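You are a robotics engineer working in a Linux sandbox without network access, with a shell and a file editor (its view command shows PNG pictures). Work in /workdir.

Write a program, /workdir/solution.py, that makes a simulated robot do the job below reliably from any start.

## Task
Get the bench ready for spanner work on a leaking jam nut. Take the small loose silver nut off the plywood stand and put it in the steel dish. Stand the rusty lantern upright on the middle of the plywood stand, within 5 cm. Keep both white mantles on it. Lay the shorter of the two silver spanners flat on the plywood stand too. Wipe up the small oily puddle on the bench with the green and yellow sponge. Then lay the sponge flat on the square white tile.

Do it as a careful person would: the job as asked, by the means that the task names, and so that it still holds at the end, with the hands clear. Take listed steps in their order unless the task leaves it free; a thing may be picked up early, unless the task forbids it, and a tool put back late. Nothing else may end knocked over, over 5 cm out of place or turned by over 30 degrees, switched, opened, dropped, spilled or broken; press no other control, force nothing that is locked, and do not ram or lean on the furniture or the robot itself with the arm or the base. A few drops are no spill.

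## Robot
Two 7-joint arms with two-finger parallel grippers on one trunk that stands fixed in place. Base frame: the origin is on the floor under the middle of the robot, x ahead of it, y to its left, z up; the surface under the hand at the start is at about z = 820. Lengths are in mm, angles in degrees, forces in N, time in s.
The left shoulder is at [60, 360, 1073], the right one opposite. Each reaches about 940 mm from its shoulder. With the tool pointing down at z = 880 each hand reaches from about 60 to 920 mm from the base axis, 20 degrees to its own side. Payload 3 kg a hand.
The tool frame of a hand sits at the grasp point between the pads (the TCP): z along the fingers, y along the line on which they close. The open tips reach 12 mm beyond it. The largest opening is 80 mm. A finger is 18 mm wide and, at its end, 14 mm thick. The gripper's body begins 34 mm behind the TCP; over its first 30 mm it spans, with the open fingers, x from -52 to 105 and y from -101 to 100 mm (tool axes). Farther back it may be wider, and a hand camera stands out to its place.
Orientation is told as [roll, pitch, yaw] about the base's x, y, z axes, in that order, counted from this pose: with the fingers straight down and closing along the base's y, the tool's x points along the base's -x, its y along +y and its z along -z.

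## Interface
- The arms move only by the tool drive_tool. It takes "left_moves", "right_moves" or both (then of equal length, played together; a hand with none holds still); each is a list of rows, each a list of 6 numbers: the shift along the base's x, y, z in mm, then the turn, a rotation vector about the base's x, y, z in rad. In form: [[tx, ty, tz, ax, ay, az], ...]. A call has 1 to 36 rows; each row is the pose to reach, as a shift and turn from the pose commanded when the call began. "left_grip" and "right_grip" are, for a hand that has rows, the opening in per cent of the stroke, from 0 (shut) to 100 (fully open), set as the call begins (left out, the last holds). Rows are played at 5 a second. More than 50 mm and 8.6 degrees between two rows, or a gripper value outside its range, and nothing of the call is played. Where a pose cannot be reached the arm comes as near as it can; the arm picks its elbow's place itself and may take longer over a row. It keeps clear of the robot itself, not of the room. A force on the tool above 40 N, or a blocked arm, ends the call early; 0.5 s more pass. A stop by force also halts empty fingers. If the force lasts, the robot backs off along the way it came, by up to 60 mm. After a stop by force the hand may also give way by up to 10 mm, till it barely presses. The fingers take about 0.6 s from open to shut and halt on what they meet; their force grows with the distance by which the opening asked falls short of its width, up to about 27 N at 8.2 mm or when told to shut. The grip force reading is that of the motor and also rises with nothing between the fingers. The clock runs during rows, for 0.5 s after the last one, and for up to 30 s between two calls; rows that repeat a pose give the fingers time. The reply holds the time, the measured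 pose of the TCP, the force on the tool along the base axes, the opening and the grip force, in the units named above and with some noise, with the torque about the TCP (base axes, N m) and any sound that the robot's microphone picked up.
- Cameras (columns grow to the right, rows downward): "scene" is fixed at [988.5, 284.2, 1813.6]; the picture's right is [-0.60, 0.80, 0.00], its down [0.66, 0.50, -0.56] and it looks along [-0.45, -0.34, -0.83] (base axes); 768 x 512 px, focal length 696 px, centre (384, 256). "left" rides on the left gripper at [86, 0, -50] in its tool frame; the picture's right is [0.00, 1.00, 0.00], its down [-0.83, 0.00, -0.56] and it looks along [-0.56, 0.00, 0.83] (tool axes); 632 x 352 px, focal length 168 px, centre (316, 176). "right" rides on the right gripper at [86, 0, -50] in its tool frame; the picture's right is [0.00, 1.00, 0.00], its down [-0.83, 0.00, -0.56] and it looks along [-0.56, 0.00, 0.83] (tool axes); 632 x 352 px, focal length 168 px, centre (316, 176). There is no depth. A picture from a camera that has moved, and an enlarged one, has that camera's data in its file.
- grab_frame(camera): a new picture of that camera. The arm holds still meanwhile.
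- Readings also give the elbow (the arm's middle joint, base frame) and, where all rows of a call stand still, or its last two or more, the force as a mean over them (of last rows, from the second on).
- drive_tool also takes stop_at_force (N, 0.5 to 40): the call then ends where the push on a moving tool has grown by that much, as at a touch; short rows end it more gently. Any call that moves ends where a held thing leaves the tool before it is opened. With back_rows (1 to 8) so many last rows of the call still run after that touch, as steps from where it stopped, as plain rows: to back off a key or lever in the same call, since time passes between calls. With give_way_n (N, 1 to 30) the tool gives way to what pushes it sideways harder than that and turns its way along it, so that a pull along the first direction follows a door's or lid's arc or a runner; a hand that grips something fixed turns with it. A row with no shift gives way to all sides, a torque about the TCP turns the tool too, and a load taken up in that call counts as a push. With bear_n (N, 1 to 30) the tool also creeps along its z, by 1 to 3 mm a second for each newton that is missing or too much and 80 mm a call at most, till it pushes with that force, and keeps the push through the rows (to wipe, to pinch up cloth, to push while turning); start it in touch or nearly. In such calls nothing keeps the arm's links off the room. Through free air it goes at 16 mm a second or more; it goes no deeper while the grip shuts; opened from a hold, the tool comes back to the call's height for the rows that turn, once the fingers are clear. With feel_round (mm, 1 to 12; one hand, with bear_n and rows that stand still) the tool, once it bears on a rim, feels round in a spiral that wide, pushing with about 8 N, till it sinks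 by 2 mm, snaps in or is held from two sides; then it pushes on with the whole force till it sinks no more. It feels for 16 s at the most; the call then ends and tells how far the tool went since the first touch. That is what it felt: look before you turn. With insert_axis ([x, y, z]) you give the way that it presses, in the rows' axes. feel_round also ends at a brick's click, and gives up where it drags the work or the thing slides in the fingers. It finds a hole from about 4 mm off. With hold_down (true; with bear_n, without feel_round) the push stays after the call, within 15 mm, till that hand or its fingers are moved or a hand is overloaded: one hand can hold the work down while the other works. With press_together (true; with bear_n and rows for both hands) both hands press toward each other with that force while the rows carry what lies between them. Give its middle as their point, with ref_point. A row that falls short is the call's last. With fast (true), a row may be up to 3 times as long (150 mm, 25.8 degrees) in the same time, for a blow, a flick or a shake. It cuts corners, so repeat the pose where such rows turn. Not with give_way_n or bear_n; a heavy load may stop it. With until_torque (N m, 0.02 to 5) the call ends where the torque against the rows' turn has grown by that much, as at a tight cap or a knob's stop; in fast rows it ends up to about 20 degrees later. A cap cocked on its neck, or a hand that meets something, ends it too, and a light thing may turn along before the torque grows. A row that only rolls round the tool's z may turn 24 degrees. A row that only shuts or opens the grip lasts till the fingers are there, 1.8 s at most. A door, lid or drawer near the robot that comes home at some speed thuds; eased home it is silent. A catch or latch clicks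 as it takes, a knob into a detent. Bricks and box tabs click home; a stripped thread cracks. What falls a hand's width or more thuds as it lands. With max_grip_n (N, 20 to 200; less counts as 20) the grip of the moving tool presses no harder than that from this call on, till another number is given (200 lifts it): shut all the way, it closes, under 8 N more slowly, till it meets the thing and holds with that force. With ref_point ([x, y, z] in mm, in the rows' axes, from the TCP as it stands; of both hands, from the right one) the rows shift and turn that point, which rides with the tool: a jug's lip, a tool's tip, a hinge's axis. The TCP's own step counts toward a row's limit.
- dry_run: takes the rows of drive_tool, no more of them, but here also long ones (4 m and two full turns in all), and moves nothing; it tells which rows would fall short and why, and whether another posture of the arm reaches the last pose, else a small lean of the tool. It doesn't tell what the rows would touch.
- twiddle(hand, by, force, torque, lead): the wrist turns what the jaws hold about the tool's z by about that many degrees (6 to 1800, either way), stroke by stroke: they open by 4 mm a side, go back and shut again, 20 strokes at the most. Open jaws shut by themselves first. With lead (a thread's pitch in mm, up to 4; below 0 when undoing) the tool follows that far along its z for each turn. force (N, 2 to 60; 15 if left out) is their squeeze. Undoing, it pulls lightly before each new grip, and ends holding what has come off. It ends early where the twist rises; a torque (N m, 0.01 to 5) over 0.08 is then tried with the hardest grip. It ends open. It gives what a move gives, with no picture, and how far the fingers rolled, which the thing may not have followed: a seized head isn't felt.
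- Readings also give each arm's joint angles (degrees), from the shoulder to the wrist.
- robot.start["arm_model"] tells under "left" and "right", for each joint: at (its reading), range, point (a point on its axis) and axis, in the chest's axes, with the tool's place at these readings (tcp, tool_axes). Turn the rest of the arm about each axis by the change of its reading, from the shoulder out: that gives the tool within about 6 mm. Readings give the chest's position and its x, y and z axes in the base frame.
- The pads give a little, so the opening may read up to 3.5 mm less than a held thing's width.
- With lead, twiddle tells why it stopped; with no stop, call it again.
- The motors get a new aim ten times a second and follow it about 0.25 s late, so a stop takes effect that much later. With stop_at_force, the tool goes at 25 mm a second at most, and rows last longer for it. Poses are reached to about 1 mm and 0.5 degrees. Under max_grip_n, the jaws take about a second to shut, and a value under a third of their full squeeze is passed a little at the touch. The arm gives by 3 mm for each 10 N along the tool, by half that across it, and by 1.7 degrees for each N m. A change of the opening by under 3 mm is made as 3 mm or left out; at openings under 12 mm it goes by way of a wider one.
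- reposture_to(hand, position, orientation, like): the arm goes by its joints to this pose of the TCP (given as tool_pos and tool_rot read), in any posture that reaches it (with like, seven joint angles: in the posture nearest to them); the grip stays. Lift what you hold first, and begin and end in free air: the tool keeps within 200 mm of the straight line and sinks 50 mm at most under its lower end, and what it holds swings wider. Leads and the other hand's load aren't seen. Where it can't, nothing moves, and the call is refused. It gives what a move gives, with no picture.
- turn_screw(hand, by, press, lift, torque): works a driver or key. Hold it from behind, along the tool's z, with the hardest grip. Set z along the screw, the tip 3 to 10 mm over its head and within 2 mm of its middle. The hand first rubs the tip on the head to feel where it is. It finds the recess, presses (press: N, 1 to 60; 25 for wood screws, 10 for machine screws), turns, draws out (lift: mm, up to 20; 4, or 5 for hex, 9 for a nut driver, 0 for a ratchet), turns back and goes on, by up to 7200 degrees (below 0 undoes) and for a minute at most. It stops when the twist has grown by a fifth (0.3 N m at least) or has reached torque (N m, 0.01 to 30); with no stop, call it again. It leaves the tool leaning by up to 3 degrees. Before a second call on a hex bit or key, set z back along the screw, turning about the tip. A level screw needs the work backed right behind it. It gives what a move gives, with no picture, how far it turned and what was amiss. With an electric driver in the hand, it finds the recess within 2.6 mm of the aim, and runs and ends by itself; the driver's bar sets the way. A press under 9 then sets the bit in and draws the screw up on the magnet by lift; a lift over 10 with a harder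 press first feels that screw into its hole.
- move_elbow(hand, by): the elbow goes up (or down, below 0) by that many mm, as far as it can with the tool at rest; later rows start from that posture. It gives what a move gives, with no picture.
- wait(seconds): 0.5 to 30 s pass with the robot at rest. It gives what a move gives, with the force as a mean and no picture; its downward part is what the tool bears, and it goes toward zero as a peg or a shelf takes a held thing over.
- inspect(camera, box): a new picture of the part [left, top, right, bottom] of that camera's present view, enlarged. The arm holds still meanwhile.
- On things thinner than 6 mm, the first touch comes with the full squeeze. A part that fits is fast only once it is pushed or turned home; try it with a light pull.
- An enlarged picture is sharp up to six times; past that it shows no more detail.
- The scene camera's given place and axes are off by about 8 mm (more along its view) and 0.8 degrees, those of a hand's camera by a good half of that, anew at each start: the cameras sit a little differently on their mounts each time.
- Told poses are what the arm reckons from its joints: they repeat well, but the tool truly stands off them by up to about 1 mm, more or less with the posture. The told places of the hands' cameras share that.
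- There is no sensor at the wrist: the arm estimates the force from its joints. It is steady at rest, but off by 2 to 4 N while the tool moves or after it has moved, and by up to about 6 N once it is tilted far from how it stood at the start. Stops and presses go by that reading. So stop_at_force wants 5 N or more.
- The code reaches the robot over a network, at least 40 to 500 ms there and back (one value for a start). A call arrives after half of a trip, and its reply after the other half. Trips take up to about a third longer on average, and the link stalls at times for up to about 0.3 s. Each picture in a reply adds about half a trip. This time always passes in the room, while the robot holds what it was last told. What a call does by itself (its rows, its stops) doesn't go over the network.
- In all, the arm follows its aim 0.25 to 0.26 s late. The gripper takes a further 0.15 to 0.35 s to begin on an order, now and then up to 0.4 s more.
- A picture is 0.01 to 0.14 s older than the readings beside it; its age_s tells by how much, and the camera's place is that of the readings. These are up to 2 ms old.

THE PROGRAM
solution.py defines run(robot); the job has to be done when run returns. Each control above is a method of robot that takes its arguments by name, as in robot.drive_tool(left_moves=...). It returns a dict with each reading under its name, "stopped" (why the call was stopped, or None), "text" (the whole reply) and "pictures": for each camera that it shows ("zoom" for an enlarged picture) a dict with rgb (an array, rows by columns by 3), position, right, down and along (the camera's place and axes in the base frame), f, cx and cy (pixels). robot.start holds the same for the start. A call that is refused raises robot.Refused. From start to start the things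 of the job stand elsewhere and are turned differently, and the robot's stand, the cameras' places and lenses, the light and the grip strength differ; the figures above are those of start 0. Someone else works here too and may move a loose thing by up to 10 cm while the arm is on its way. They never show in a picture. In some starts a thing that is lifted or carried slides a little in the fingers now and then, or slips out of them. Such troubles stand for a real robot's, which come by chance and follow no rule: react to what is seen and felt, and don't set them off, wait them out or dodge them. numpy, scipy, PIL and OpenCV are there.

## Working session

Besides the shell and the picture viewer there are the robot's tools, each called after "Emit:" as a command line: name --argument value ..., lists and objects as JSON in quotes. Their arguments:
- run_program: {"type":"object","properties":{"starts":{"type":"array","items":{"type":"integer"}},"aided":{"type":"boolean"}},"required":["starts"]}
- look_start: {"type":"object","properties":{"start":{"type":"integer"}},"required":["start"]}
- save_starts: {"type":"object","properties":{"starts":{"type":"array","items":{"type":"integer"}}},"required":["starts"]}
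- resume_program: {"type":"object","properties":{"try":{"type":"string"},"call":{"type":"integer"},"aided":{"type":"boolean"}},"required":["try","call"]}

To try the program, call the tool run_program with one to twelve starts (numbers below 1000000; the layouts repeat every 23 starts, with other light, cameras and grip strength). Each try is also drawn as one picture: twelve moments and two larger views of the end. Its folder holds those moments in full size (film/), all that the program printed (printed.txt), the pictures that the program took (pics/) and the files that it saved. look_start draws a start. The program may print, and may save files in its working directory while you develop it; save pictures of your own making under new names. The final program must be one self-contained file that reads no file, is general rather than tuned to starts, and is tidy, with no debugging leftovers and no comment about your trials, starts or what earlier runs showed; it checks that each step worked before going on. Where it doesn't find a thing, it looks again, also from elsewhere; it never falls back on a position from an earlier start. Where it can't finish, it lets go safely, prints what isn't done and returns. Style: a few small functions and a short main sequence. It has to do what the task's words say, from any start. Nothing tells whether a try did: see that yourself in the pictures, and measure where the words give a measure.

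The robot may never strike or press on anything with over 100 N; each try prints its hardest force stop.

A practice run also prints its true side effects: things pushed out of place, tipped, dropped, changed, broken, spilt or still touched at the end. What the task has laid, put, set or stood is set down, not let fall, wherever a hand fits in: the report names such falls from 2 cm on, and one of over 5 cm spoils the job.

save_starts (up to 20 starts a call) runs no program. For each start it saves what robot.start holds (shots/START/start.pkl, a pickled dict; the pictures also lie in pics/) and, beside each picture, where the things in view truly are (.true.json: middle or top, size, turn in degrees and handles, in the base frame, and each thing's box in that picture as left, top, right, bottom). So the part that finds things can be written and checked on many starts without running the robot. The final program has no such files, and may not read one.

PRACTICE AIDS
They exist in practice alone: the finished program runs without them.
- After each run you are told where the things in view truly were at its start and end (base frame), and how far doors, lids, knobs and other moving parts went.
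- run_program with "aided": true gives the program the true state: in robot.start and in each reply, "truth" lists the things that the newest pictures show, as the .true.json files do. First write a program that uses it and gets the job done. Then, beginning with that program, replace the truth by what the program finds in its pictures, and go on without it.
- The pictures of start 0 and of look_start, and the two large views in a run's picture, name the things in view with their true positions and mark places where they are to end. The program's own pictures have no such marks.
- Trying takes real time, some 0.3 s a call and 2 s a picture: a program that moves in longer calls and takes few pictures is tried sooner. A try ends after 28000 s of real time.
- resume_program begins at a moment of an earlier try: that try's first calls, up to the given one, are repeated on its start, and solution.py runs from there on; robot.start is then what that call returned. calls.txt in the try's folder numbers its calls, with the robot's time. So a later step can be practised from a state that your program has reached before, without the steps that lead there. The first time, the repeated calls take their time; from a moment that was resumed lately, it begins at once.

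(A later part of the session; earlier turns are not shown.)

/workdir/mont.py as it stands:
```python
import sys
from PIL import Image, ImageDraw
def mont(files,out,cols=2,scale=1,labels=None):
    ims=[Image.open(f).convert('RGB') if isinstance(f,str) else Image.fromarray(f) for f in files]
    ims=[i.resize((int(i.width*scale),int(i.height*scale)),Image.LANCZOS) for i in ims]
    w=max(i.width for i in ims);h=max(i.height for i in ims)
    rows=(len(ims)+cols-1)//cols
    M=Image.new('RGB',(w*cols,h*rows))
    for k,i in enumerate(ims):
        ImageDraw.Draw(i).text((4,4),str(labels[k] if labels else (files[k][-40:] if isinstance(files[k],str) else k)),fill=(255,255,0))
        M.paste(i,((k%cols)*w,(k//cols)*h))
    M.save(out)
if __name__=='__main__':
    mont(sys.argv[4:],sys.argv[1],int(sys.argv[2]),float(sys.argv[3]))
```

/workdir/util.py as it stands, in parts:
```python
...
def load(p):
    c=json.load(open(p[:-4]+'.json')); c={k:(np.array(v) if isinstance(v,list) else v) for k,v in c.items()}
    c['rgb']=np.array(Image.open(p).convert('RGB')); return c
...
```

View /workdir/v.png

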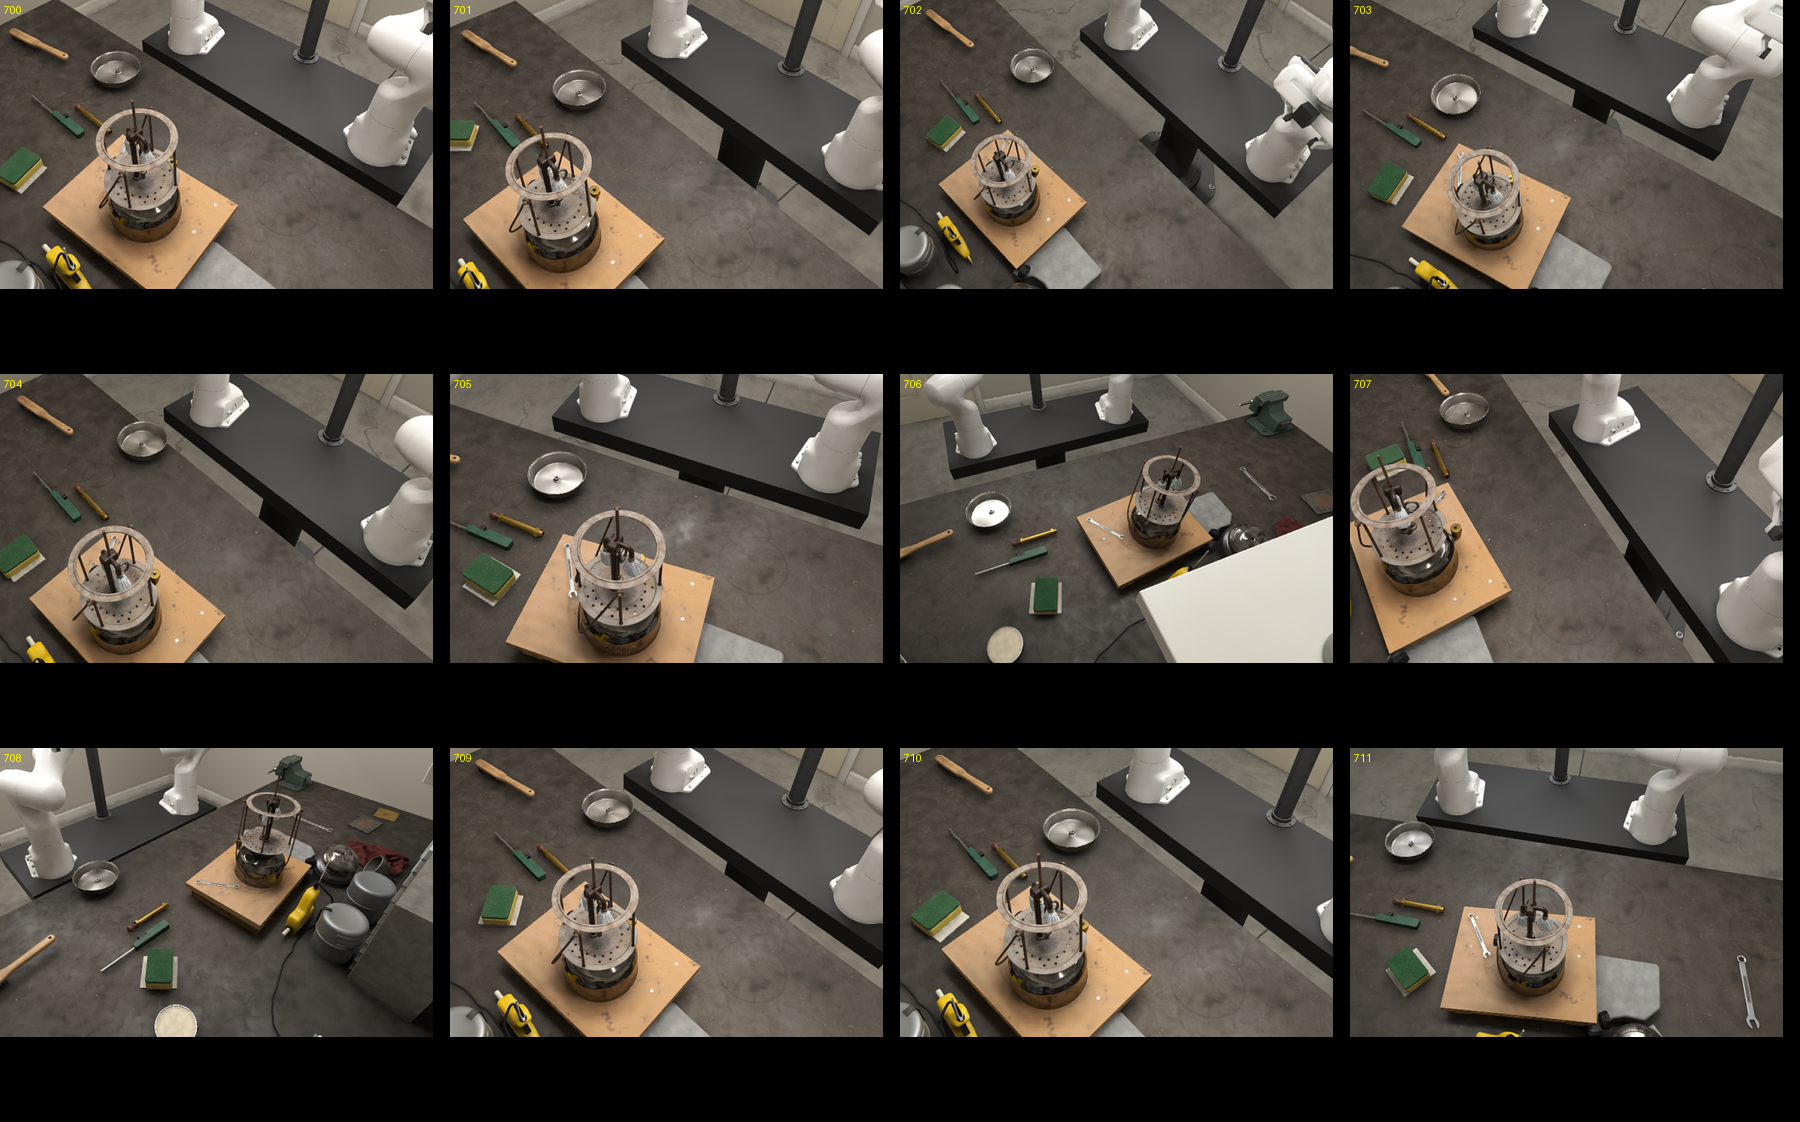

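```bash
cd /workdir && ls runs/036_start700/pics | head -70 | tr '\n' ' '; cat $(ls runs/036_start700/pics/*.json | tail -1) | head -c 700
```

```text
000_left.json 000_left.png 000_right.json 000_right.png 000_scene.json 000_scene.png 006_zoom.json 006_zoom.png 009_zoom.json 009_zoom.png 010_zoom.json 010_zoom.png 011_zoom.json 011_zoom.png 014_zoom.json 014_zoom.png 035_zoom.json 035_zoom.png 037_zoom.json 037_zoom.png 039_zoom.json 039_zoom.png 043_zoom.json 043_zoom.png 047_zoom.json 047_zoom.png 052_zoom.json 052_zoom.png 060_zoom.json 060_zoom.png 061_zoom.json 061_zoom.png 065_zoom.json 065_zoom.png 068_zoom.json 068_zoom.png 083_zoom.json 083_zoom.png 085_zoom.json 085_zoom.png 088_zoom.json 088_zoom.png 090_zoom.json 090_zoom.png 091_zoom.json 091_zoom.png 094_zoom.json 094_zoom.png 116_zoom.json 116_zoom.png 120_zoom.json 120_zoom.png 127_zoom.json 127_zoom.png {"position": [725.2, -256.2, 1033.7], "right": [-0.2127, 0.9771, -0.0027], "down": [0.8076, 0.1773, 0.5624], "along": [0.5501, 0.1174, -0.8268], "f": 277.9, "cx": 294.5, "cy": 290.9, "age_s": 0.021}
```

```bash
cd /workdir && cat > endpics.py <<'E'
import glob,json,sys,numpy as np
from mont import mont
def pick(d):
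    Z=[(f[:-4]+'png',json.load(open(f))) for f in sorted(glob.glob(d+'/pics/*_zoom.json'))]
    P=np.array([j['position'] for _,j in Z]); A=np.array([j['along'] for _,j in Z])
    left=[i for i in range(len(Z)) if P[i,1]>40 and P[i,2]>1290 and P[i,0]>480 and np.arctan2(Z[i][1]['right'][0],Z[i][1]['right'][1])>0.2]
    pud=[i for i in range(len(Z)) if 1110<P[i,2]<1135 and P[i,1]>-60 and P[i,0]<520]
    sp=[i for i in range(left[-1],pud[-1]) if 1075<P[i,2]<1100 and P[i,0]>520]
    return Z[left[-1]][0],Z[sp[-1]][0],Z[pud[-1]][0]
ds=sorted(glob.glob(f'runs/{sys.argv[1]}_start*'))
fs=[f for d in ds for f in pick(d)]
mont(fs,'v.png',6,0.5,[f.split('start')[1][:3] for f in fs])
E
python endpics.py 036
```

```text
Traceback (most recent call last):
  File "/workdir/endpics.py", line 11, in <module>
    fs=[f for d in ds for f in pick(d)]
                               ~~~~^^^
  File "/workdir/endpics.py", line 8, in pick
    sp=[i for i in range(left[-1],pud[-1]) if 1075<P[i,2]<1100 and P[i,0]>520]
                         ~~~~^^^^
IndexError: list index out of range
```

View /workdir/v.png

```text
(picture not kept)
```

```bash
cd /workdir && python - <<'E'
import glob,json,numpy as np
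for f in sorted(glob.glob('runs/036_start700/pics/*_zoom.json')):
    j=json.load(open(f)); print(f[-13:-10],j['position'],np.round(j['along'],2),j['f'])
E
```

```text
006 [236.5, 436.2, 1331.1] [ 0.71 -0.12 -0.69] 223.7
009 [313.5, -150.4, 1380.8] [ 0.56 -0.   -0.83] 181.0
010 [313.3, -150.3, 1380.9] [ 0.56 -0.   -0.83] 198.3
011 [313.3, -150.4, 1380.9] [ 0.56 -0.   -0.83] 616.5
014 [627.7, 49.4, 1048.2] [ 0.66  0.48 -0.59] 514.7
035 [316.8, -342.5, 1041.4] [ 0.56  0.05 -0.83] 293.0
037 [323.6, -342.2, 1038.9] [ 0.56  0.04 -0.83] 489.1
039 [312.2, -149.6, 1381.0] [ 0.56  0.   -0.83] 199.4
043 [270.3, 380.7, 1185.8] [ 0.9  -0.4  -0.19] 413.9
047 [324.2, 356.7, 1125.1] [ 0.9  -0.4  -0.19] 188.4
052 [359.8, 340.0, 1199.5] [ 0.89 -0.41 -0.19] 224.7
060 [516.5, 180.2, 1250.8] [ 0.89 -0.41 -0.18] 413.9
061 [516.6, 180.0, 1250.7] [ 0.89 -0.41 -0.18] 523.8
065 [313.0, -149.7, 1380.8] [ 0.56  0.   -0.83] 196.4
068 [325.2, -180.9, 1024.5] [-0.14  0.54 -0.83] 344.1
083 [551.1, -103.9, 1088.9] [ 0.49  0.29 -0.82] 260.7
085 [313.0, -150.6, 1381.0] [ 0.56  0.   -0.83] 197.2
088 [381.5, 114.4, 1122.4] [ 0.56  0.04 -0.83] 451.8
090 [312.9, -151.6, 1381.0] [ 0.56  0.   -0.83] 199.7
091 [313.0, -151.5, 1380.9] [ 0.56  0.   -0.83] 180.7
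094 [252.9, 49.9, 1032.8] [ 0.55  0.12 -0.83] 311.5
116 [382.5, 113.8, 1121.7] [ 0.56  0.05 -0.83] 574.6
120 [713.9, -253.7, 1119.2] [ 0.55  0.11 -0.83] 402.6
127 [725.2, -256.2, 1033.7] [ 0.55  0.12 -0.83] 277.9
```

```bash
cd /workdir && sed -i "s/^    left=.*/    left=[i for i in range(len(Z)) if P[i,1]>20 and 1230<P[i,2]<1270 and A[i,2]>-0.3]/" endpics.py && python endpics.py 036 && cp v.png v2.png
```

```text
(no output)
```

View /workdir/v2.png

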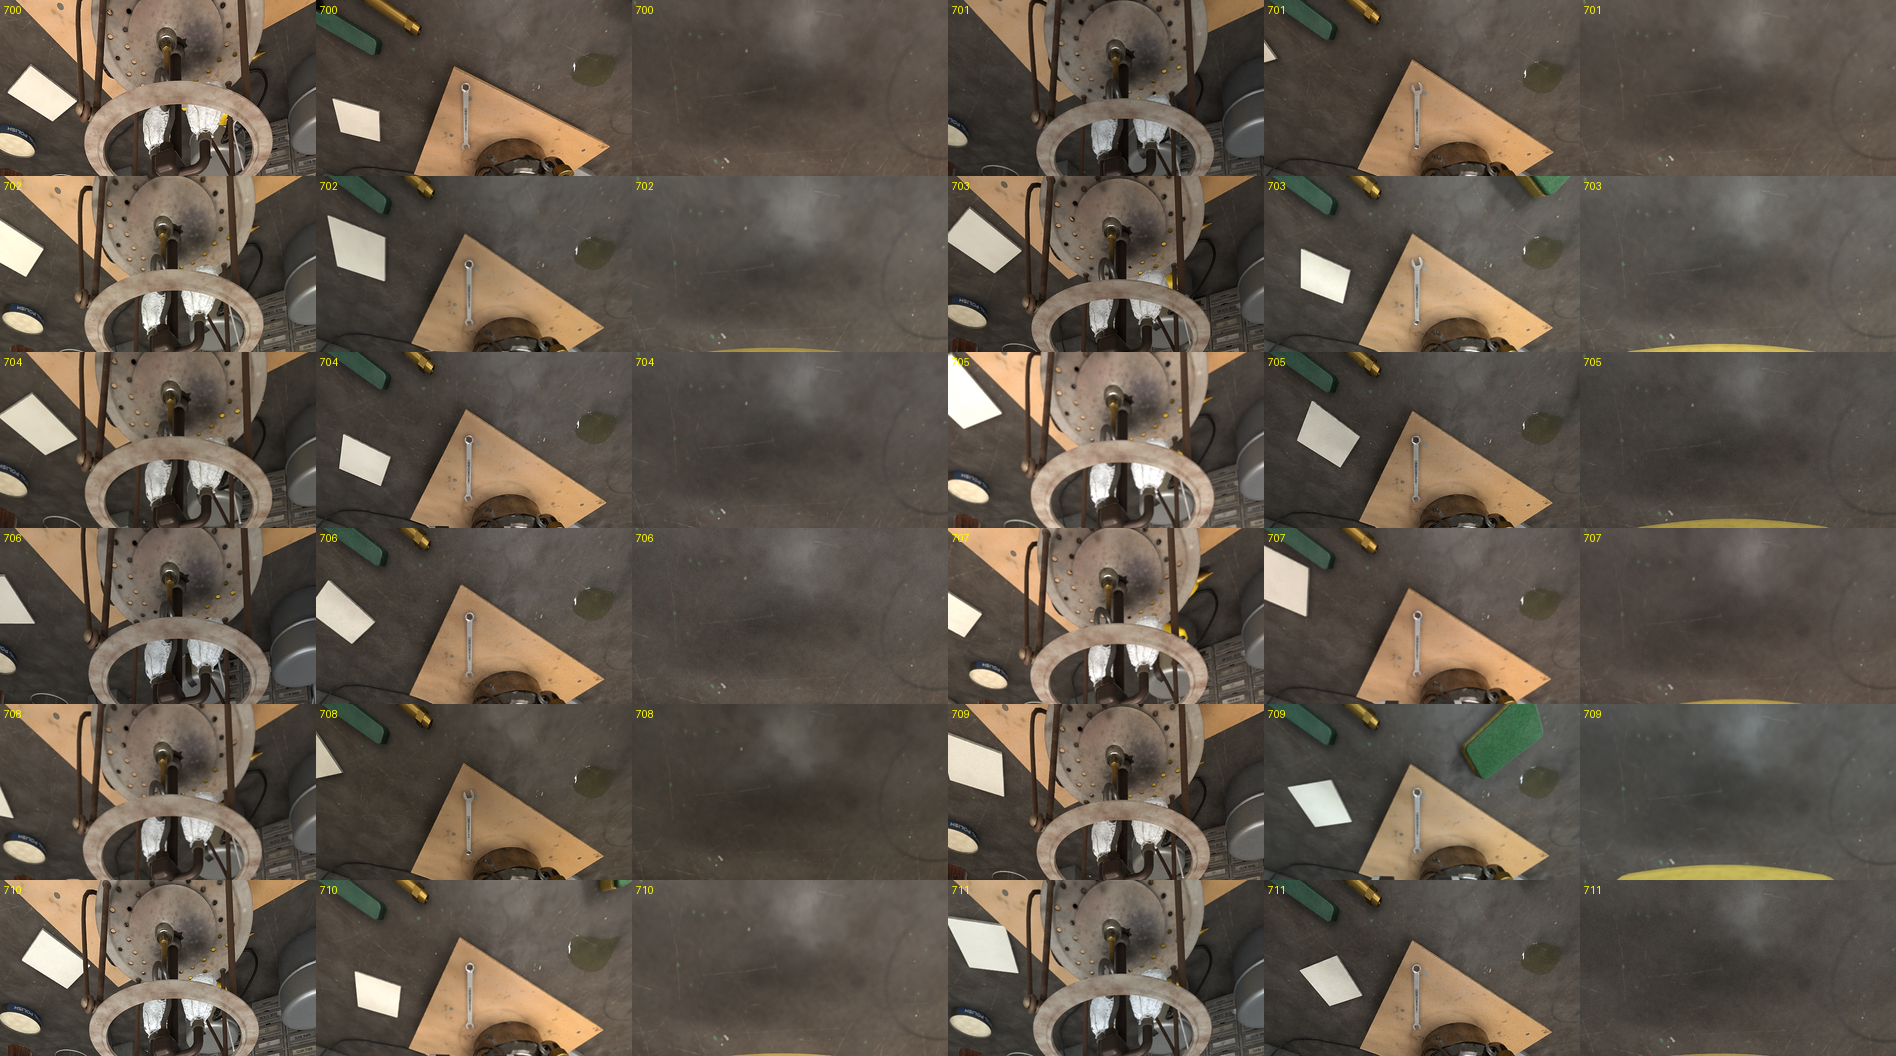

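Emit:
run_program --starts '[712,713,714,715,716,717,718,719,720,721,722]'

```text
start 712: the program ran to its end; ended at 249 s after 102 calls; force stops 1, the hardest at 40 N; side effects: none; picture: runs/037_start712/film.png
truly, at the start (base frame, mm): hood nut middle [787.0, 53.0, 890.0], turned -164.0 degrees; steel parts dish middle [435.0, -440.0, 841.0], turned 109.0 degrees; pressure lantern middle [440.0, 200.0, 987.0], turned -90.0 degrees; plywood work stand top [700.0, -19.0, 885.0], turned -84.0 degrees; five-sixteenths spanner middle [448.0, -107.0, 822.0], turned -180.0 degrees; sponge middle [311.0, -24.0, 836.0]; glue drip tile middle [745.0, -307.0, 823.0], turned -99.0 degrees; lantern mantle middle [451.0, 181.0, 1023.0], turned -90.0 degrees; lantern mantle middle [451.0, 224.0, 1024.0], turned -90.0 degrees; looped generator tube middle [430.0, 196.0, 1004.0], turned -90.0 degrees; generator jam nut middle [442.0, 194.0, 958.0], turned to 0.0 degrees (shut 0.0, open 1440.0); lantern bail middle [470.0, 158.0, 938.0], turned to -0.0 degrees (shut 0.0, open 160.0); fuel valve wheel middle [454.0, 124.0, 924.0], turned to 0.0 degrees (shut 0.0, open 180.0); filler cap middle [363.0, 197.0, 903.0], turned -90.0 degrees; brass hand pump middle [580.0, -330.0, 830.0], turned 90.0 degrees; pump plunger middle [580.0, -400.0, 830.0], slid to 0.0 (shut 0.0, open 90.0)
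truly, at the end (base frame, mm): hood nut middle [432.0, -434.0, 839.0], turned 158.0 degrees; steel parts dish middle [435.0, -440.0, 841.0], turned 109.0 degrees; pressure lantern middle [708.0, 6.0, 1052.0], turned -90.0 degrees; plywood work stand top [700.0, -19.0, 885.0], turned -84.0 degrees; five-sixteenths spanner middle [665.0, -136.0, 887.0], turned -144.0 degrees; sponge middle [747.0, -305.0, 842.0]; glue drip tile middle [745.0, -307.0, 823.0], turned -99.0 degrees
truly, parts that move: generator jam nut turns from 0 (shut) to 1440 (open) degrees: 0 at the start, 0 to 0 on the way, 0 at the end; lantern bail turns from 0 (shut) to 160 (open) degrees: -0 at the start, -0 to -0 on the way, -0 at the end; fuel valve wheel turns from 0 (shut) to 180 (open) degrees: 0 at the start, 0 to 0 on the way, 0 at the end; pump plunger slides from 0 (shut) to 90 (open) mm: 0 at the start, 0 to 0 on the way, 0 at the end; cable tie tail turns from 0 (shut) to -80 (open) degrees: -0 at the start, -0 to -0 on the way, -0 at the end; glue gun trigger turns from 0 (shut) to 16 (open) degrees: -0 at the start, -0 to -0 on the way, -0 at the end; stove case handle turns from 0 (shut) to 90 (open) degrees: -0 at the start, -0 to -0 on the way, -0 at the end; lighter trigger slides from 0 (shut) to 9 (open) mm: -0 at the start, -0 to -0 on the way, -0 at the end
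The job is done.

start 713: the program ran to its end; ended at 263 s after 118 calls; force stops 0; side effects: none; picture: runs/037_start713/film.png
truly, at the start (base frame, mm): hood nut middle [811.0, 37.0, 890.0], turned 96.0 degrees; steel parts dish middle [389.0, -226.0, 841.0], turned -173.0 degrees; pressure lantern middle [440.0, 300.0, 987.0], turned -90.0 degrees; plywood work stand top [700.0, 81.0, 885.0], turned -84.0 degrees; five-sixteenths spanner middle [359.0, -45.0, 822.0], turned -36.0 degrees; sponge middle [303.0, 89.0, 836.0]; glue drip tile middle [761.0, -286.0, 823.0], turned -174.0 degrees; lantern mantle middle [451.0, 281.0, 1023.0], turned -90.0 degrees; lantern mantle middle [451.0, 324.0, 1024.0], turned -90.0 degrees; looped generator tube middle [430.0, 296.0, 1004.0], turned -90.0 degrees; lantern bail middle [470.0, 258.0, 938.0], turned to -0.0 degrees (shut 0.0, open 160.0); fuel valve wheel middle [454.0, 224.0, 924.0], turned to 0.0 degrees (shut 0.0, open 180.0); long gas lighter middle [636.0, -333.0, 829.0], turned -90.0 degrees; lighter trigger middle [624.0, -309.0, 829.0], slid to -0.0 (shut 0.0, open 9.0); pump plunger middle [580.0, -300.0, 830.0], slid to 0.0 (shut 0.0, open 90.0); brass hand pump middle [580.0, -230.0, 830.0], turned 90.0 degrees
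truly, at the end (base frame, mm): hood nut middle [389.0, -227.0, 839.0], turned 71.0 degrees; steel parts dish middle [389.0, -226.0, 841.0], turned -173.0 degrees; pressure lantern middle [700.0, 101.0, 1052.0], turned -90.0 degrees; plywood work stand top [700.0, 81.0, 885.0], turned -84.0 degrees; five-sixteenths spanner middle [659.0, -41.0, 887.0], turned 36.0 degrees; sponge middle [761.0, -286.0, 842.0]; glue drip tile middle [761.0, -286.0, 823.0], turned -173.0 degrees
truly, parts that move: lantern bail turns from 0 (shut) to 160 (open) degrees: -0 at the start, -0 to -0 on the way, -0 at the end; fuel valve wheel turns from 0 (shut) to 180 (open) degrees: 0 at the start, 0 to 0 on the way, 0 at the end; lighter trigger slides from 0 (shut) to 9 (open) mm: -0 at the start, -0 to -0 on the way, -0 at the end; pump plunger slides from 0 (shut) to 90 (open) mm: 0 at the start, 0 to 0 on the way, 0 at the end; right mantle holder turns from 0 (shut) to 8 (open) degrees: 0 at the start, 0 to 0 on the way, 0 at the end; generator jam nut turns from 0 (shut) to 1440 (open) degrees: 0 at the start, 0 to 0 on the way, 0 at the end; cable tie tail turns from 0 (shut) to -80 (open) degrees: -0 at the start, -0 to -0 on the way, -0 at the end; stove case handle turns from 0 (shut) to 90 (open) degrees: -0 at the start, -0 to -0 on the way, -0 at the end
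Setback: the fingers missed the nut
The job is done.

start 714: the program ran to its end; ended at 295 s after 144 calls; force stops 0; side effects: none; picture: runs/037_start714/film.png
truly, at the start (base frame, mm): hood nut middle [786.0, 157.0, 890.0], turned -30.0 degrees; steel parts dish middle [353.0, -271.0, 841.0], turned -109.0 degrees; pressure lantern middle [440.0, 300.0, 987.0], turned -90.0 degrees; plywood work stand top [700.0, 81.0, 885.0], turned -84.0 degrees; five-sixteenths spanner middle [361.0, 32.0, 822.0], turned -162.0 degrees; sponge middle [298.0, 142.0, 836.0]; glue drip tile middle [833.0, -281.0, 823.0], turned -92.0 degrees; right mantle holder middle [451.0, 279.0, 1047.0], turned to 0.0 degrees (shut 0.0, open 8.0); left mantle holder middle [451.0, 322.0, 1047.0], turned to 0.0 degrees (shut 0.0, open 8.0); lantern mantle middle [451.0, 281.0, 1023.0], turned -90.0 degrees; lantern mantle middle [451.0, 324.0, 1024.0], turned -90.0 degrees; looped generator tube middle [430.0, 296.0, 1004.0], turned -90.0 degrees; generator jam nut middle [442.0, 294.0, 958.0], turned to 0.0 degrees (shut 0.0, open 1440.0); lantern bail middle [470.0, 258.0, 938.0], turned to -0.0 degrees (shut 0.0, open 160.0); fuel valve wheel middle [454.0, 224.0, 924.0], turned to 0.0 degrees (shut 0.0, open 180.0); filler cap middle [363.0, 297.0, 903.0], turned -90.0 degrees
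truly, at the end (base frame, mm): hood nut middle [356.0, -271.0, 839.0], turned -54.0 degrees; steel parts dish middle [353.0, -271.0, 841.0], turned -109.0 degrees; pressure lantern middle [699.0, 100.0, 1052.0], turned -88.0 degrees; plywood work stand top [700.0, 81.0, 885.0], turned -84.0 degrees; five-sixteenths spanner middle [654.0, -37.0, 887.0], turned -141.0 degrees; sponge middle [836.0, -281.0, 842.0]; glue drip tile middle [833.0, -281.0, 823.0], turned -92.0 degrees
truly, parts that move: right mantle holder turns from 0 (shut) to 8 (open) degrees: 0 at the start, 0 to 0 on the way, 0 at the end; left mantle holder turns from 0 (shut) to 8 (open) degrees: 0 at the start, 0 to 0 on the way, 0 at the end; generator jam nut turns from 0 (shut) to 1440 (open) degrees: 0 at the start, 0 to 0 on the way, -0 at the end; lantern bail turns from 0 (shut) to 160 (open) degrees: -0 at the start, -0 to -0 on the way, -0 at the end; fuel valve wheel turns from 0 (shut) to 180 (open) degrees: 0 at the start, 0 to 0 on the way, 0 at the end; cable tie tail turns from 0 (shut) to -80 (open) degrees: -0 at the start, -0 to -0 on the way, -0 at the end; glue gun trigger turns from 0 (shut) to 16 (open) degrees: -0 at the start, -0 to -0 on the way, -0 at the end; pump plunger slides from 0 (shut) to 90 (open) mm: 0 at the start, 0 to 0 on the way, 0 at the end
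Setback: stopped in row 6 (right hand): the held thing left the tool; the commanded pose is now the measured one
Setback: stopped in row 6 (right hand): the held thing left the tool; the commanded pose is now the measured one
The job is done.

start 715: the program ran to its end; ended at 246 s after 113 calls; force stops 0; side effects: none; picture: runs/037_start715/film.png
truly, at the start (base frame, mm): hood nut middle [747.0, 121.0, 890.0], turned -119.0 degrees; steel parts dish middle [443.0, -231.0, 841.0], turned 72.0 degrees; pressure lantern middle [440.0, 300.0, 987.0], turned -90.0 degrees; plywood work stand top [700.0, 81.0, 885.0], turned -84.0 degrees; five-sixteenths spanner middle [479.0, -15.0, 822.0], turned 88.0 degrees; sponge middle [324.0, -36.0, 836.0]; glue drip tile middle [801.0, -250.0, 823.0], turned 163.0 degrees; lantern mantle middle [451.0, 281.0, 1023.0], turned -90.0 degrees; lantern mantle middle [451.0, 324.0, 1024.0], turned -90.0 degrees; looped generator tube middle [430.0, 296.0, 1004.0], turned -90.0 degrees; lantern bail middle [470.0, 258.0, 938.0], turned to -0.0 degrees (shut 0.0, open 160.0); fuel valve wheel middle [454.0, 224.0, 924.0], turned to 0.0 degrees (shut 0.0, open 180.0); pump plunger middle [580.0, -300.0, 830.0], slid to 0.0 (shut 0.0, open 90.0); long gas lighter middle [636.0, -333.0, 829.0], turned -90.0 degrees; lighter trigger middle [624.0, -309.0, 829.0], slid to -0.0 (shut 0.0, open 9.0); brass hand pump middle [580.0, -230.0, 830.0], turned 90.0 degrees
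truly, at the end (base frame, mm): hood nut middle [440.0, -232.0, 839.0], turned -138.0 degrees; steel parts dish middle [443.0, -231.0, 841.0], turned 72.0 degrees; pressure lantern middle [695.0, 101.0, 1052.0], turned -89.0 degrees; plywood work stand top [700.0, 81.0, 885.0], turned -84.0 degrees; five-sixteenths spanner middle [657.0, -39.0, 887.0], turned 36.0 degrees; sponge middle [802.0, -251.0, 842.0]; glue drip tile middle [801.0, -250.0, 823.0], turned 163.0 degrees
truly, parts that move: lantern bail turns from 0 (shut) to 160 (open) degrees: -0 at the start, -0 to -0 on the way, -0 at the end; fuel valve wheel turns from 0 (shut) to 180 (open) degrees: 0 at the start, 0 to 0 on the way, 0 at the end; pump plunger slides from 0 (shut) to 90 (open) mm: 0 at the start, 0 to 0 on the way, 0 at the end; lighter trigger slides from 0 (shut) to 9 (open) mm: -0 at the start, -0 to -0 on the way, -0 at the end; left mantle holder turns from 0 (shut) to 8 (open) degrees: 0 at the start, 0 to 0 on the way, 0 at the end; right mantle holder turns from 0 (shut) to 8 (open) degrees: 0 at the start, 0 to 0 on the way, 0 at the end; cable tie tail turns from 0 (shut) to -80 (open) degrees: -0 at the start, -0 to -0 on the way, -0 at the end; glue gun trigger turns from 0 (shut) to 16 (open) degrees: -0 at the start, -0 to -0 on the way, -0 at the end
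Setback: the fingers missed the nut
The job is done.

start 716: the program ran to its end; ended at 206 s after 101 calls; force stops 0; side effects: none; picture: runs/037_start716/film.png
truly, at the start (base frame, mm): hood nut middle [710.0, 41.0, 890.0], turned 155.0 degrees; steel parts dish middle [471.0, -313.0, 841.0], turned -162.0 degrees; pressure lantern middle [490.0, 250.0, 987.0], turned -90.0 degrees; plywood work stand top [750.0, 31.0, 885.0], turned -84.0 degrees; five-sixteenths spanner middle [464.0, -144.0, 822.0], turned -55.0 degrees; sponge middle [363.0, -28.0, 836.0]; glue drip tile middle [785.0, -284.0, 823.0], turned 86.0 degrees; right mantle holder middle [501.0, 229.0, 1047.0], turned to 0.0 degrees (shut 0.0, open 8.0); lantern mantle middle [501.0, 231.0, 1023.0], turned -90.0 degrees; lantern mantle middle [501.0, 274.0, 1024.0], turned -90.0 degrees; looped generator tube middle [480.0, 246.0, 1004.0], turned -90.0 degrees; lantern bail middle [520.0, 208.0, 938.0], turned to -0.0 degrees (shut 0.0, open 160.0); fuel valve wheel middle [504.0, 174.0, 924.0], turned to 0.0 degrees (shut 0.0, open 180.0); filler cap middle [413.0, 247.0, 903.0], turned -90.0 degrees
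truly, at the end (base frame, mm): hood nut middle [473.0, -315.0, 839.0], turned 117.0 degrees; steel parts dish middle [471.0, -313.0, 841.0], turned -162.0 degrees; pressure lantern middle [755.0, 50.0, 1052.0], turned -90.0 degrees; plywood work stand top [750.0, 31.0, 885.0], turned -84.0 degrees; five-sixteenths spanner middle [712.0, -90.0, 887.0], turned 36.0 degrees; sponge middle [782.0, -284.0, 842.0]; glue drip tile middle [785.0, -284.0, 823.0], turned 86.0 degrees
truly, parts that move: right mantle holder turns from 0 (shut) to 8 (open) degrees: 0 at the start, 0 to 0 on the way, 0 at the end; lantern bail turns from 0 (shut) to 160 (open) degrees: -0 at the start, -0 to -0 on the way, -0 at the end; fuel valve wheel turns from 0 (shut) to 180 (open) degrees: 0 at the start, 0 to 0 on the way, 0 at the end; generator jam nut turns from 0 (shut) to 1440 (open) degrees: 0 at the start, 0 to 0 on the way, 0 at the end; cable tie tail turns from 0 (shut) to -80 (open) degrees: -0 at the start, -0 to -0 on the way, -0 at the end; glue gun trigger turns from 0 (shut) to 16 (open) degrees: -0 at the start, -0 to -0 on the way, -0 at the end; stove case handle turns from 0 (shut) to 90 (open) degrees: -0 at the start, -0 to -0 on the way, -0 at the end; pump plunger slides from 0 (shut) to 90 (open) mm: 0 at the start, 0 to 0 on the way, 0 at the end
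The job is done.

start 717: the program ran to its end; ended at 259 s after 116 calls; force stops 0; side effects: none; picture: runs/037_start717/film.png
truly, at the start (base frame, mm): hood nut middle [686.0, 81.0, 890.0], turned 18.0 degrees; steel parts dish middle [450.0, -360.0, 841.0], turned 146.0 degrees; pressure lantern middle [490.0, 200.0, 987.0], turned -90.0 degrees; plywood work stand top [750.0, -19.0, 885.0], turned -84.0 degrees; five-sixteenths spanner middle [398.0, -113.0, 822.0], turned 94.0 degrees; sponge middle [400.0, 27.0, 836.0]; glue drip tile middle [823.0, -338.0, 823.0], turned 150.0 degrees; left mantle holder middle [501.0, 222.0, 1047.0], turned to 0.0 degrees (shut 0.0, open 8.0); lantern mantle middle [501.0, 181.0, 1023.0], turned -90.0 degrees; lantern mantle middle [501.0, 224.0, 1024.0], turned -90.0 degrees; looped generator tube middle [480.0, 196.0, 1004.0], turned -90.0 degrees; generator jam nut middle [492.0, 193.0, 958.0], turned to 0.0 degrees (shut 0.0, open 1440.0); lantern bail middle [520.0, 158.0, 938.0], turned to -0.0 degrees (shut 0.0, open 160.0); fuel valve wheel middle [504.0, 124.0, 924.0], turned to 0.0 degrees (shut 0.0, open 180.0); filler cap middle [413.0, 197.0, 903.0], turned -90.0 degrees; brass hand pump middle [630.0, -330.0, 830.0], turned 90.0 degrees
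truly, at the end (base frame, mm): hood nut middle [451.0, -361.0, 839.0], turned -11.0 degrees; steel parts dish middle [450.0, -360.0, 841.0], turned 146.0 degrees; pressure lantern middle [748.0, 4.0, 1052.0], turned -90.0 degrees; plywood work stand top [750.0, -19.0, 885.0], turned -84.0 degrees; five-sixteenths spanner middle [709.0, -137.0, 887.0], turned 36.0 degrees; sponge middle [824.0, -337.0, 842.0]; glue drip tile middle [823.0, -338.0, 823.0], turned 150.0 degrees
truly, parts that move: left mantle holder turns from 0 (shut) to 8 (open) degrees: 0 at the start, 0 to 0 on the way, 0 at the end; generator jam nut turns from 0 (shut) to 1440 (open) degrees: 0 at the start, 0 to 0 on the way, 0 at the end; lantern bail turns from 0 (shut) to 160 (open) degrees: -0 at the start, -0 to -0 on the way, -0 at the end; fuel valve wheel turns from 0 (shut) to 180 (open) degrees: 0 at the start, 0 to 0 on the way, 0 at the end; pump plunger slides from 0 (shut) to 90 (open) mm: 0 at the start, 0 to 0 on the way, 0 at the end; lighter trigger slides from 0 (shut) to 9 (open) mm: -0 at the start, -0 to -0 on the way, -0 at the end; cable tie tail turns from 0 (shut) to -80 (open) degrees: -0 at the start, -0 to -0 on the way, -0 at the end; glue gun trigger turns from 0 (shut) to 16 (open) degrees: -0 at the start, -0 to -0 on the way, -0 at the end
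Setback: the fingers missed the nut
The job is done.

start 718: the program ran to its end; ended at 204 s after 101 calls; force stops 0; side effects: none; picture: runs/037_start718/film.png
truly, at the start (base frame, mm): hood nut middle [667.0, 151.0, 890.0], turned -53.0 degrees; steel parts dish middle [465.0, -349.0, 841.0], turned -141.0 degrees; pressure lantern middle [490.0, 300.0, 987.0], turned -90.0 degrees; plywood work stand top [750.0, 81.0, 885.0], turned -84.0 degrees; five-sixteenths spanner middle [435.0, -39.0, 822.0], turned 142.0 degrees; sponge middle [363.0, 77.0, 836.0]; glue drip tile middle [806.0, -236.0, 823.0], turned -24.0 degrees; left mantle holder middle [501.0, 322.0, 1047.0], turned to 0.0 degrees (shut 0.0, open 8.0); lantern mantle middle [501.0, 324.0, 1024.0], turned -90.0 degrees; lantern mantle middle [501.0, 281.0, 1023.0], turned -90.0 degrees; looped generator tube middle [480.0, 296.0, 1004.0], turned -90.0 degrees; generator jam nut middle [492.0, 293.0, 958.0], turned to 0.0 degrees (shut 0.0, open 1440.0); lantern bail middle [520.0, 258.0, 938.0], turned to -0.0 degrees (shut 0.0, open 160.0); fuel valve wheel middle [504.0, 224.0, 924.0], turned to 0.0 degrees (shut 0.0, open 180.0); filler cap middle [413.0, 297.0, 903.0], turned -90.0 degrees; hard foam pad middle [780.0, 322.0, 840.0], turned -90.0 degrees
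truly, at the end (base frame, mm): hood nut middle [461.0, -354.0, 839.0], turned -90.0 degrees; steel parts dish middle [465.0, -349.0, 841.0], turned -141.0 degrees; pressure lantern middle [751.0, 98.0, 1052.0], turned -90.0 degrees; plywood work stand top [750.0, 81.0, 885.0], turned -84.0 degrees; five-sixteenths spanner middle [710.0, -42.0, 887.0], turned -144.0 degrees; sponge middle [806.0, -238.0, 842.0]; glue drip tile middle [806.0, -236.0, 823.0], turned -24.0 degrees
truly, parts that move: left mantle holder turns from 0 (shut) to 8 (open) degrees: 0 at the start, 0 to 0 on the way, 0 at the end; generator jam nut turns from 0 (shut) to 1440 (open) degrees: 0 at the start, 0 to 0 on the way, 0 at the end; lantern bail turns from 0 (shut) to 160 (open) degrees: -0 at the start, -0 to -0 on the way, -0 at the end; fuel valve wheel turns from 0 (shut) to 180 (open) degrees: 0 at the start, 0 to 0 on the way, 0 at the end; right mantle holder turns from 0 (shut) to 8 (open) degrees: 0 at the start, 0 to 0 on the way, 0 at the end; pump plunger slides from 0 (shut) to 90 (open) mm: 0 at the start, 0 to 0 on the way, 0 at the end; lighter trigger slides from 0 (shut) to 9 (open) mm: -0 at the start, -0 to -0 on the way, -0 at the end
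The job is done.

start 719: the program ran to its end; ended at 276 s after 133 calls; force stops 0; side effects: none; picture: runs/037_start719/film.png
truly, at the start (base frame, mm): hood nut middle [817.0, 13.0, 890.0], turned 12.0 degrees; steel parts dish middle [458.0, -303.0, 841.0], turned 39.0 degrees; pressure lantern middle [490.0, 250.0, 987.0], turned -90.0 degrees; plywood work stand top [750.0, 31.0, 885.0], turned -84.0 degrees; five-sixteenths spanner middle [394.0, -113.0, 822.0], turned -160.0 degrees; sponge middle [369.0, 14.0, 836.0]; glue drip tile middle [831.0, -271.0, 823.0], turned -76.0 degrees; right mantle holder middle [501.0, 229.0, 1047.0], turned to 0.0 degrees (shut 0.0, open 8.0); left mantle holder middle [501.0, 272.0, 1047.0], turned to 0.0 degrees (shut 0.0, open 8.0); lantern mantle middle [501.0, 231.0, 1023.0], turned -90.0 degrees; lantern mantle middle [501.0, 274.0, 1024.0], turned -90.0 degrees; looped generator tube middle [480.0, 246.0, 1004.0], turned -90.0 degrees; generator jam nut middle [492.0, 243.0, 958.0], turned to 0.0 degrees (shut 0.0, open 1440.0); lantern bail middle [520.0, 208.0, 938.0], turned to -0.0 degrees (shut 0.0, open 160.0); fuel valve wheel middle [504.0, 174.0, 924.0], turned to 0.0 degrees (shut 0.0, open 180.0); filler cap middle [413.0, 247.0, 903.0], turned -90.0 degrees
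truly, at the end (base frame, mm): hood nut middle [459.0, -302.0, 839.0], turned -1.0 degrees; steel parts dish middle [458.0, -303.0, 841.0], turned 39.0 degrees; pressure lantern middle [750.0, 55.0, 1052.0], turned -90.0 degrees; plywood work stand top [750.0, 31.0, 885.0], turned -84.0 degrees; five-sixteenths spanner middle [714.0, -90.0, 887.0], turned -148.0 degrees; sponge middle [833.0, -269.0, 842.0]; glue drip tile middle [831.0, -271.0, 823.0], turned -76.0 degrees
truly, parts that move: right mantle holder turns from 0 (shut) to 8 (open) degrees: 0 at the start, 0 to 0 on the way, 0 at the end; left mantle holder turns from 0 (shut) to 8 (open) degrees: 0 at the start, 0 to 0 on the way, 0 at the end; generator jam nut turns from 0 (shut) to 1440 (open) degrees: 0 at the start, 0 to 0 on the way, 0 at the end; lantern bail turns from 0 (shut) to 160 (open) degrees: -0 at the start, -0 to -0 on the way, -0 at the end; fuel valve wheel turns from 0 (shut) to 180 (open) degrees: 0 at the start, 0 to 0 on the way, 0 at the end; cable tie tail turns from 0 (shut) to -80 (open) degrees: -0 at the start, -0 to -0 on the way, -0 at the end; glue gun trigger turns from 0 (shut) to 16 (open) degrees: -0 at the start, -0 to -0 on the way, -0 at the end; stove case handle turns from 0 (shut) to 90 (open) degrees: -0 at the start, -0 to -0 on the way, -0 at the end
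Setback: the fingers missed the nut
The job is done.

start 720: the program ran to its end; ended at 201 s after 99 calls; force stops 0; side effects: none; picture: runs/037_start720/film.png
truly, at the start (base frame, mm): hood nut middle [705.0, 10.0, 890.0], turned 58.0 degrees; steel parts dish middle [375.0, -292.0, 841.0], turned -122.0 degrees; pressure lantern middle [440.0, 250.0, 987.0], turned -90.0 degrees; plywood work stand top [700.0, 31.0, 885.0], turned -84.0 degrees; five-sixteenths spanner middle [315.0, -91.0, 822.0], turned 135.0 degrees; sponge middle [309.0, 54.0, 836.0]; glue drip tile middle [728.0, -246.0, 823.0], turned 10.0 degrees; lantern mantle middle [451.0, 274.0, 1024.0], turned -90.0 degrees; lantern mantle middle [451.0, 231.0, 1023.0], turned -90.0 degrees; looped generator tube middle [430.0, 246.0, 1004.0], turned -90.0 degrees; generator jam nut middle [442.0, 244.0, 958.0], turned to 0.0 degrees (shut 0.0, open 1440.0); lantern bail middle [470.0, 208.0, 938.0], turned to -0.0 degrees (shut 0.0, open 160.0); fuel valve wheel middle [454.0, 174.0, 924.0], turned to 0.0 degrees (shut 0.0, open 180.0); brass hand pump middle [580.0, -280.0, 830.0], turned 90.0 degrees; pump plunger middle [580.0, -350.0, 830.0], slid to 0.0 (shut 0.0, open 90.0); long gas lighter middle [636.0, -383.0, 829.0], turned -90.0 degrees
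truly, at the end (base frame, mm): hood nut middle [371.0, -296.0, 839.0], turned 41.0 degrees; steel parts dish middle [375.0, -292.0, 841.0], turned -122.0 degrees; pressure lantern middle [689.0, 50.0, 1052.0], turned -90.0 degrees; plywood work stand top [700.0, 31.0, 885.0], turned -84.0 degrees; five-sixteenths spanner middle [654.0, -90.0, 887.0], turned -143.0 degrees; sponge middle [731.0, -246.0, 842.0]; glue drip tile middle [728.0, -246.0, 823.0], turned 10.0 degrees
truly, parts that move: generator jam nut turns from 0 (shut) to 1440 (open) degrees: 0 at the start, 0 to 0 on the way, 0 at the end; lantern bail turns from 0 (shut) to 160 (open) degrees: -0 at the start, -0 to -0 on the way, -0 at the end; fuel valve wheel turns from 0 (shut) to 180 (open) degrees: 0 at the start, 0 to 0 on the way, 0 at the end; pump plunger slides from 0 (shut) to 90 (open) mm: 0 at the start, 0 to 0 on the way, 0 at the end; right mantle holder turns from 0 (shut) to 8 (open) degrees: 0 at the start, 0 to 0 on the way, 0 at the end; cable tie tail turns from 0 (shut) to -80 (open) degrees: -0 at the start, -0 to -0 on the way, -0 at the end; glue gun trigger turns from 0 (shut) to 16 (open) degrees: -0 at the start, -0 to -0 on the way, -0 at the end; stove case handle turns from 0 (shut) to 90 (open) degrees: -0 at the start, -0 to -0 on the way, -0 at the end
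The job is done.

start 721: the program ran to its end; ended at 210 s after 104 calls; force stops 0; side effects: none; picture: runs/037_start721/film.png
truly, at the start (base frame, mm): hood nut middle [709.0, 77.0, 890.0], turned 142.0 degrees; steel parts dish middle [428.0, -299.0, 841.0], turned -158.0 degrees; pressure lantern middle [490.0, 250.0, 987.0], turned -90.0 degrees; plywood work stand top [750.0, 31.0, 885.0], turned -84.0 degrees; five-sixteenths spanner middle [360.0, -107.0, 822.0], turned 90.0 degrees; sponge middle [501.0, -72.0, 836.0]; glue drip tile middle [806.0, -273.0, 823.0], turned 49.0 degrees; right mantle holder middle [501.0, 229.0, 1047.0], turned to 0.0 degrees (shut 0.0, open 8.0); lantern mantle middle [501.0, 231.0, 1023.0], turned -90.0 degrees; lantern mantle middle [501.0, 274.0, 1024.0], turned -90.0 degrees; looped generator tube middle [480.0, 246.0, 1004.0], turned -90.0 degrees; lantern bail middle [520.0, 208.0, 938.0], turned to -0.0 degrees (shut 0.0, open 160.0); fuel valve wheel middle [504.0, 174.0, 924.0], turned to 0.0 degrees (shut 0.0, open 180.0); filler cap middle [413.0, 247.0, 903.0], turned -90.0 degrees; hard foam pad middle [780.0, 272.0, 840.0], turned -90.0 degrees; stove knob middle [850.0, 229.0, 878.0], turned -69.0 degrees
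truly, at the end (base frame, mm): hood nut middle [429.0, -301.0, 839.0], turned 118.0 degrees; steel parts dish middle [428.0, -299.0, 841.0], turned -158.0 degrees; pressure lantern middle [751.0, 54.0, 1052.0], turned -90.0 degrees; plywood work stand top [750.0, 31.0, 885.0], turned -84.0 degrees; five-sixteenths spanner middle [712.0, -88.0, 887.0], turned 36.0 degrees; sponge middle [808.0, -272.0, 842.0]; glue drip tile middle [806.0, -273.0, 823.0], turned 49.0 degrees
truly, parts that move: right mantle holder turns from 0 (shut) to 8 (open) degrees: 0 at the start, 0 to 0 on the way, 0 at the end; lantern bail turns from 0 (shut) to 160 (open) degrees: -0 at the start, -0 to -0 on the way, -0 at the end; fuel valve wheel turns from 0 (shut) to 180 (open) degrees: 0 at the start, 0 to 0 on the way, 0 at the end; generator jam nut turns from 0 (shut) to 1440 (open) degrees: 0 at the start, 0 to 0 on the way, 0 at the end; cable tie tail turns from 0 (shut) to -80 (open) degrees: -0 at the start, -0 to -0 on the way, -0 at the end; glue gun trigger turns from 0 (shut) to 16 (open) degrees: -0 at the start, -0 to -0 on the way, -0 at the end; pump plunger slides from 0 (shut) to 90 (open) mm: 0 at the start, 0 to 0 on the way, 0 at the end; lighter trigger slides from 0 (shut) to 9 (open) mm: -0 at the start, -0 to -0 on the way, -0 at the end
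The job is done.

start 722: the program ran to its end; ended at 206 s after 108 calls; force stops 0; side effects: none; picture: runs/037_start722/film.png
truly, at the start (base frame, mm): hood nut middle [815.0, -4.0, 890.0], turned 14.0 degrees; steel parts dish middle [494.0, -296.0, 841.0], turned 149.0 degrees; pressure lantern middle [540.0, 250.0, 987.0], turned -90.0 degrees; plywood work stand top [800.0, 31.0, 885.0], turned -84.0 degrees; five-sixteenths spanner middle [536.0, -52.0, 822.0], turned -130.0 degrees; sponge middle [411.0, 35.0, 836.0]; glue drip tile middle [873.0, -315.0, 823.0], turned -149.0 degrees; right mantle holder middle [551.0, 229.0, 1047.0], turned to 0.0 degrees (shut 0.0, open 8.0); left mantle holder middle [551.0, 272.0, 1047.0], turned to 0.0 degrees (shut 0.0, open 8.0); lantern mantle middle [551.0, 231.0, 1023.0], turned -90.0 degrees; lantern mantle middle [551.0, 274.0, 1024.0], turned -90.0 degrees; looped generator tube middle [530.0, 246.0, 1004.0], turned -90.0 degrees; generator jam nut middle [542.0, 244.0, 958.0], turned to 0.0 degrees (shut 0.0, open 1440.0); lantern bail middle [570.0, 208.0, 938.0], turned to -0.0 degrees (shut 0.0, open 160.0); fuel valve wheel middle [554.0, 174.0, 924.0], turned to 0.0 degrees (shut 0.0, open 180.0); filler cap middle [463.0, 247.0, 903.0], turned -90.0 degrees
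truly, at the end (base frame, mm): hood nut middle [491.0, -293.0, 839.0], turned -1.0 degrees; steel parts dish middle [494.0, -296.0, 841.0], turned 149.0 degrees; pressure lantern middle [795.0, 55.0, 1052.0], turned -89.0 degrees; plywood work stand top [800.0, 31.0, 885.0], turned -84.0 degrees; five-sixteenths spanner middle [750.0, -83.0, 887.0], turned -140.0 degrees; sponge middle [874.0, -313.0, 842.0]; glue drip tile middle [873.0, -315.0, 823.0], turned -149.0 degrees
truly, parts that move: right mantle holder turns from 0 (shut) to 8 (open) degrees: 0 at the start, 0 to 0 on the way, 0 at the end; left mantle holder turns from 0 (shut) to 8 (open) degrees: 0 at the start, 0 to 0 on the way, 0 at the end; generator jam nut turns from 0 (shut) to 1440 (open) degrees: 0 at the start, 0 to 0 on the way, 0 at the end; lantern bail turns from 0 (shut) to 160 (open) degrees: -0 at the start, -0 to -0 on the way, -0 at the end; fuel valve wheel turns from 0 (shut) to 180 (open) degrees: 0 at the start, 0 to 0 on the way, 0 at the end; cable tie tail turns from 0 (shut) to -80 (open) degrees: -0 at the start, -0 to -0 on the way, -0 at the end; glue gun trigger turns from 0 (shut) to 16 (open) degrees: -0 at the start, -0 to -0 on the way, -0 at the end; stove case handle turns from 0 (shut) to 90 (open) degrees: -0 at the start, -0 to -0 on the way, -0 at the end
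The job is done.
```

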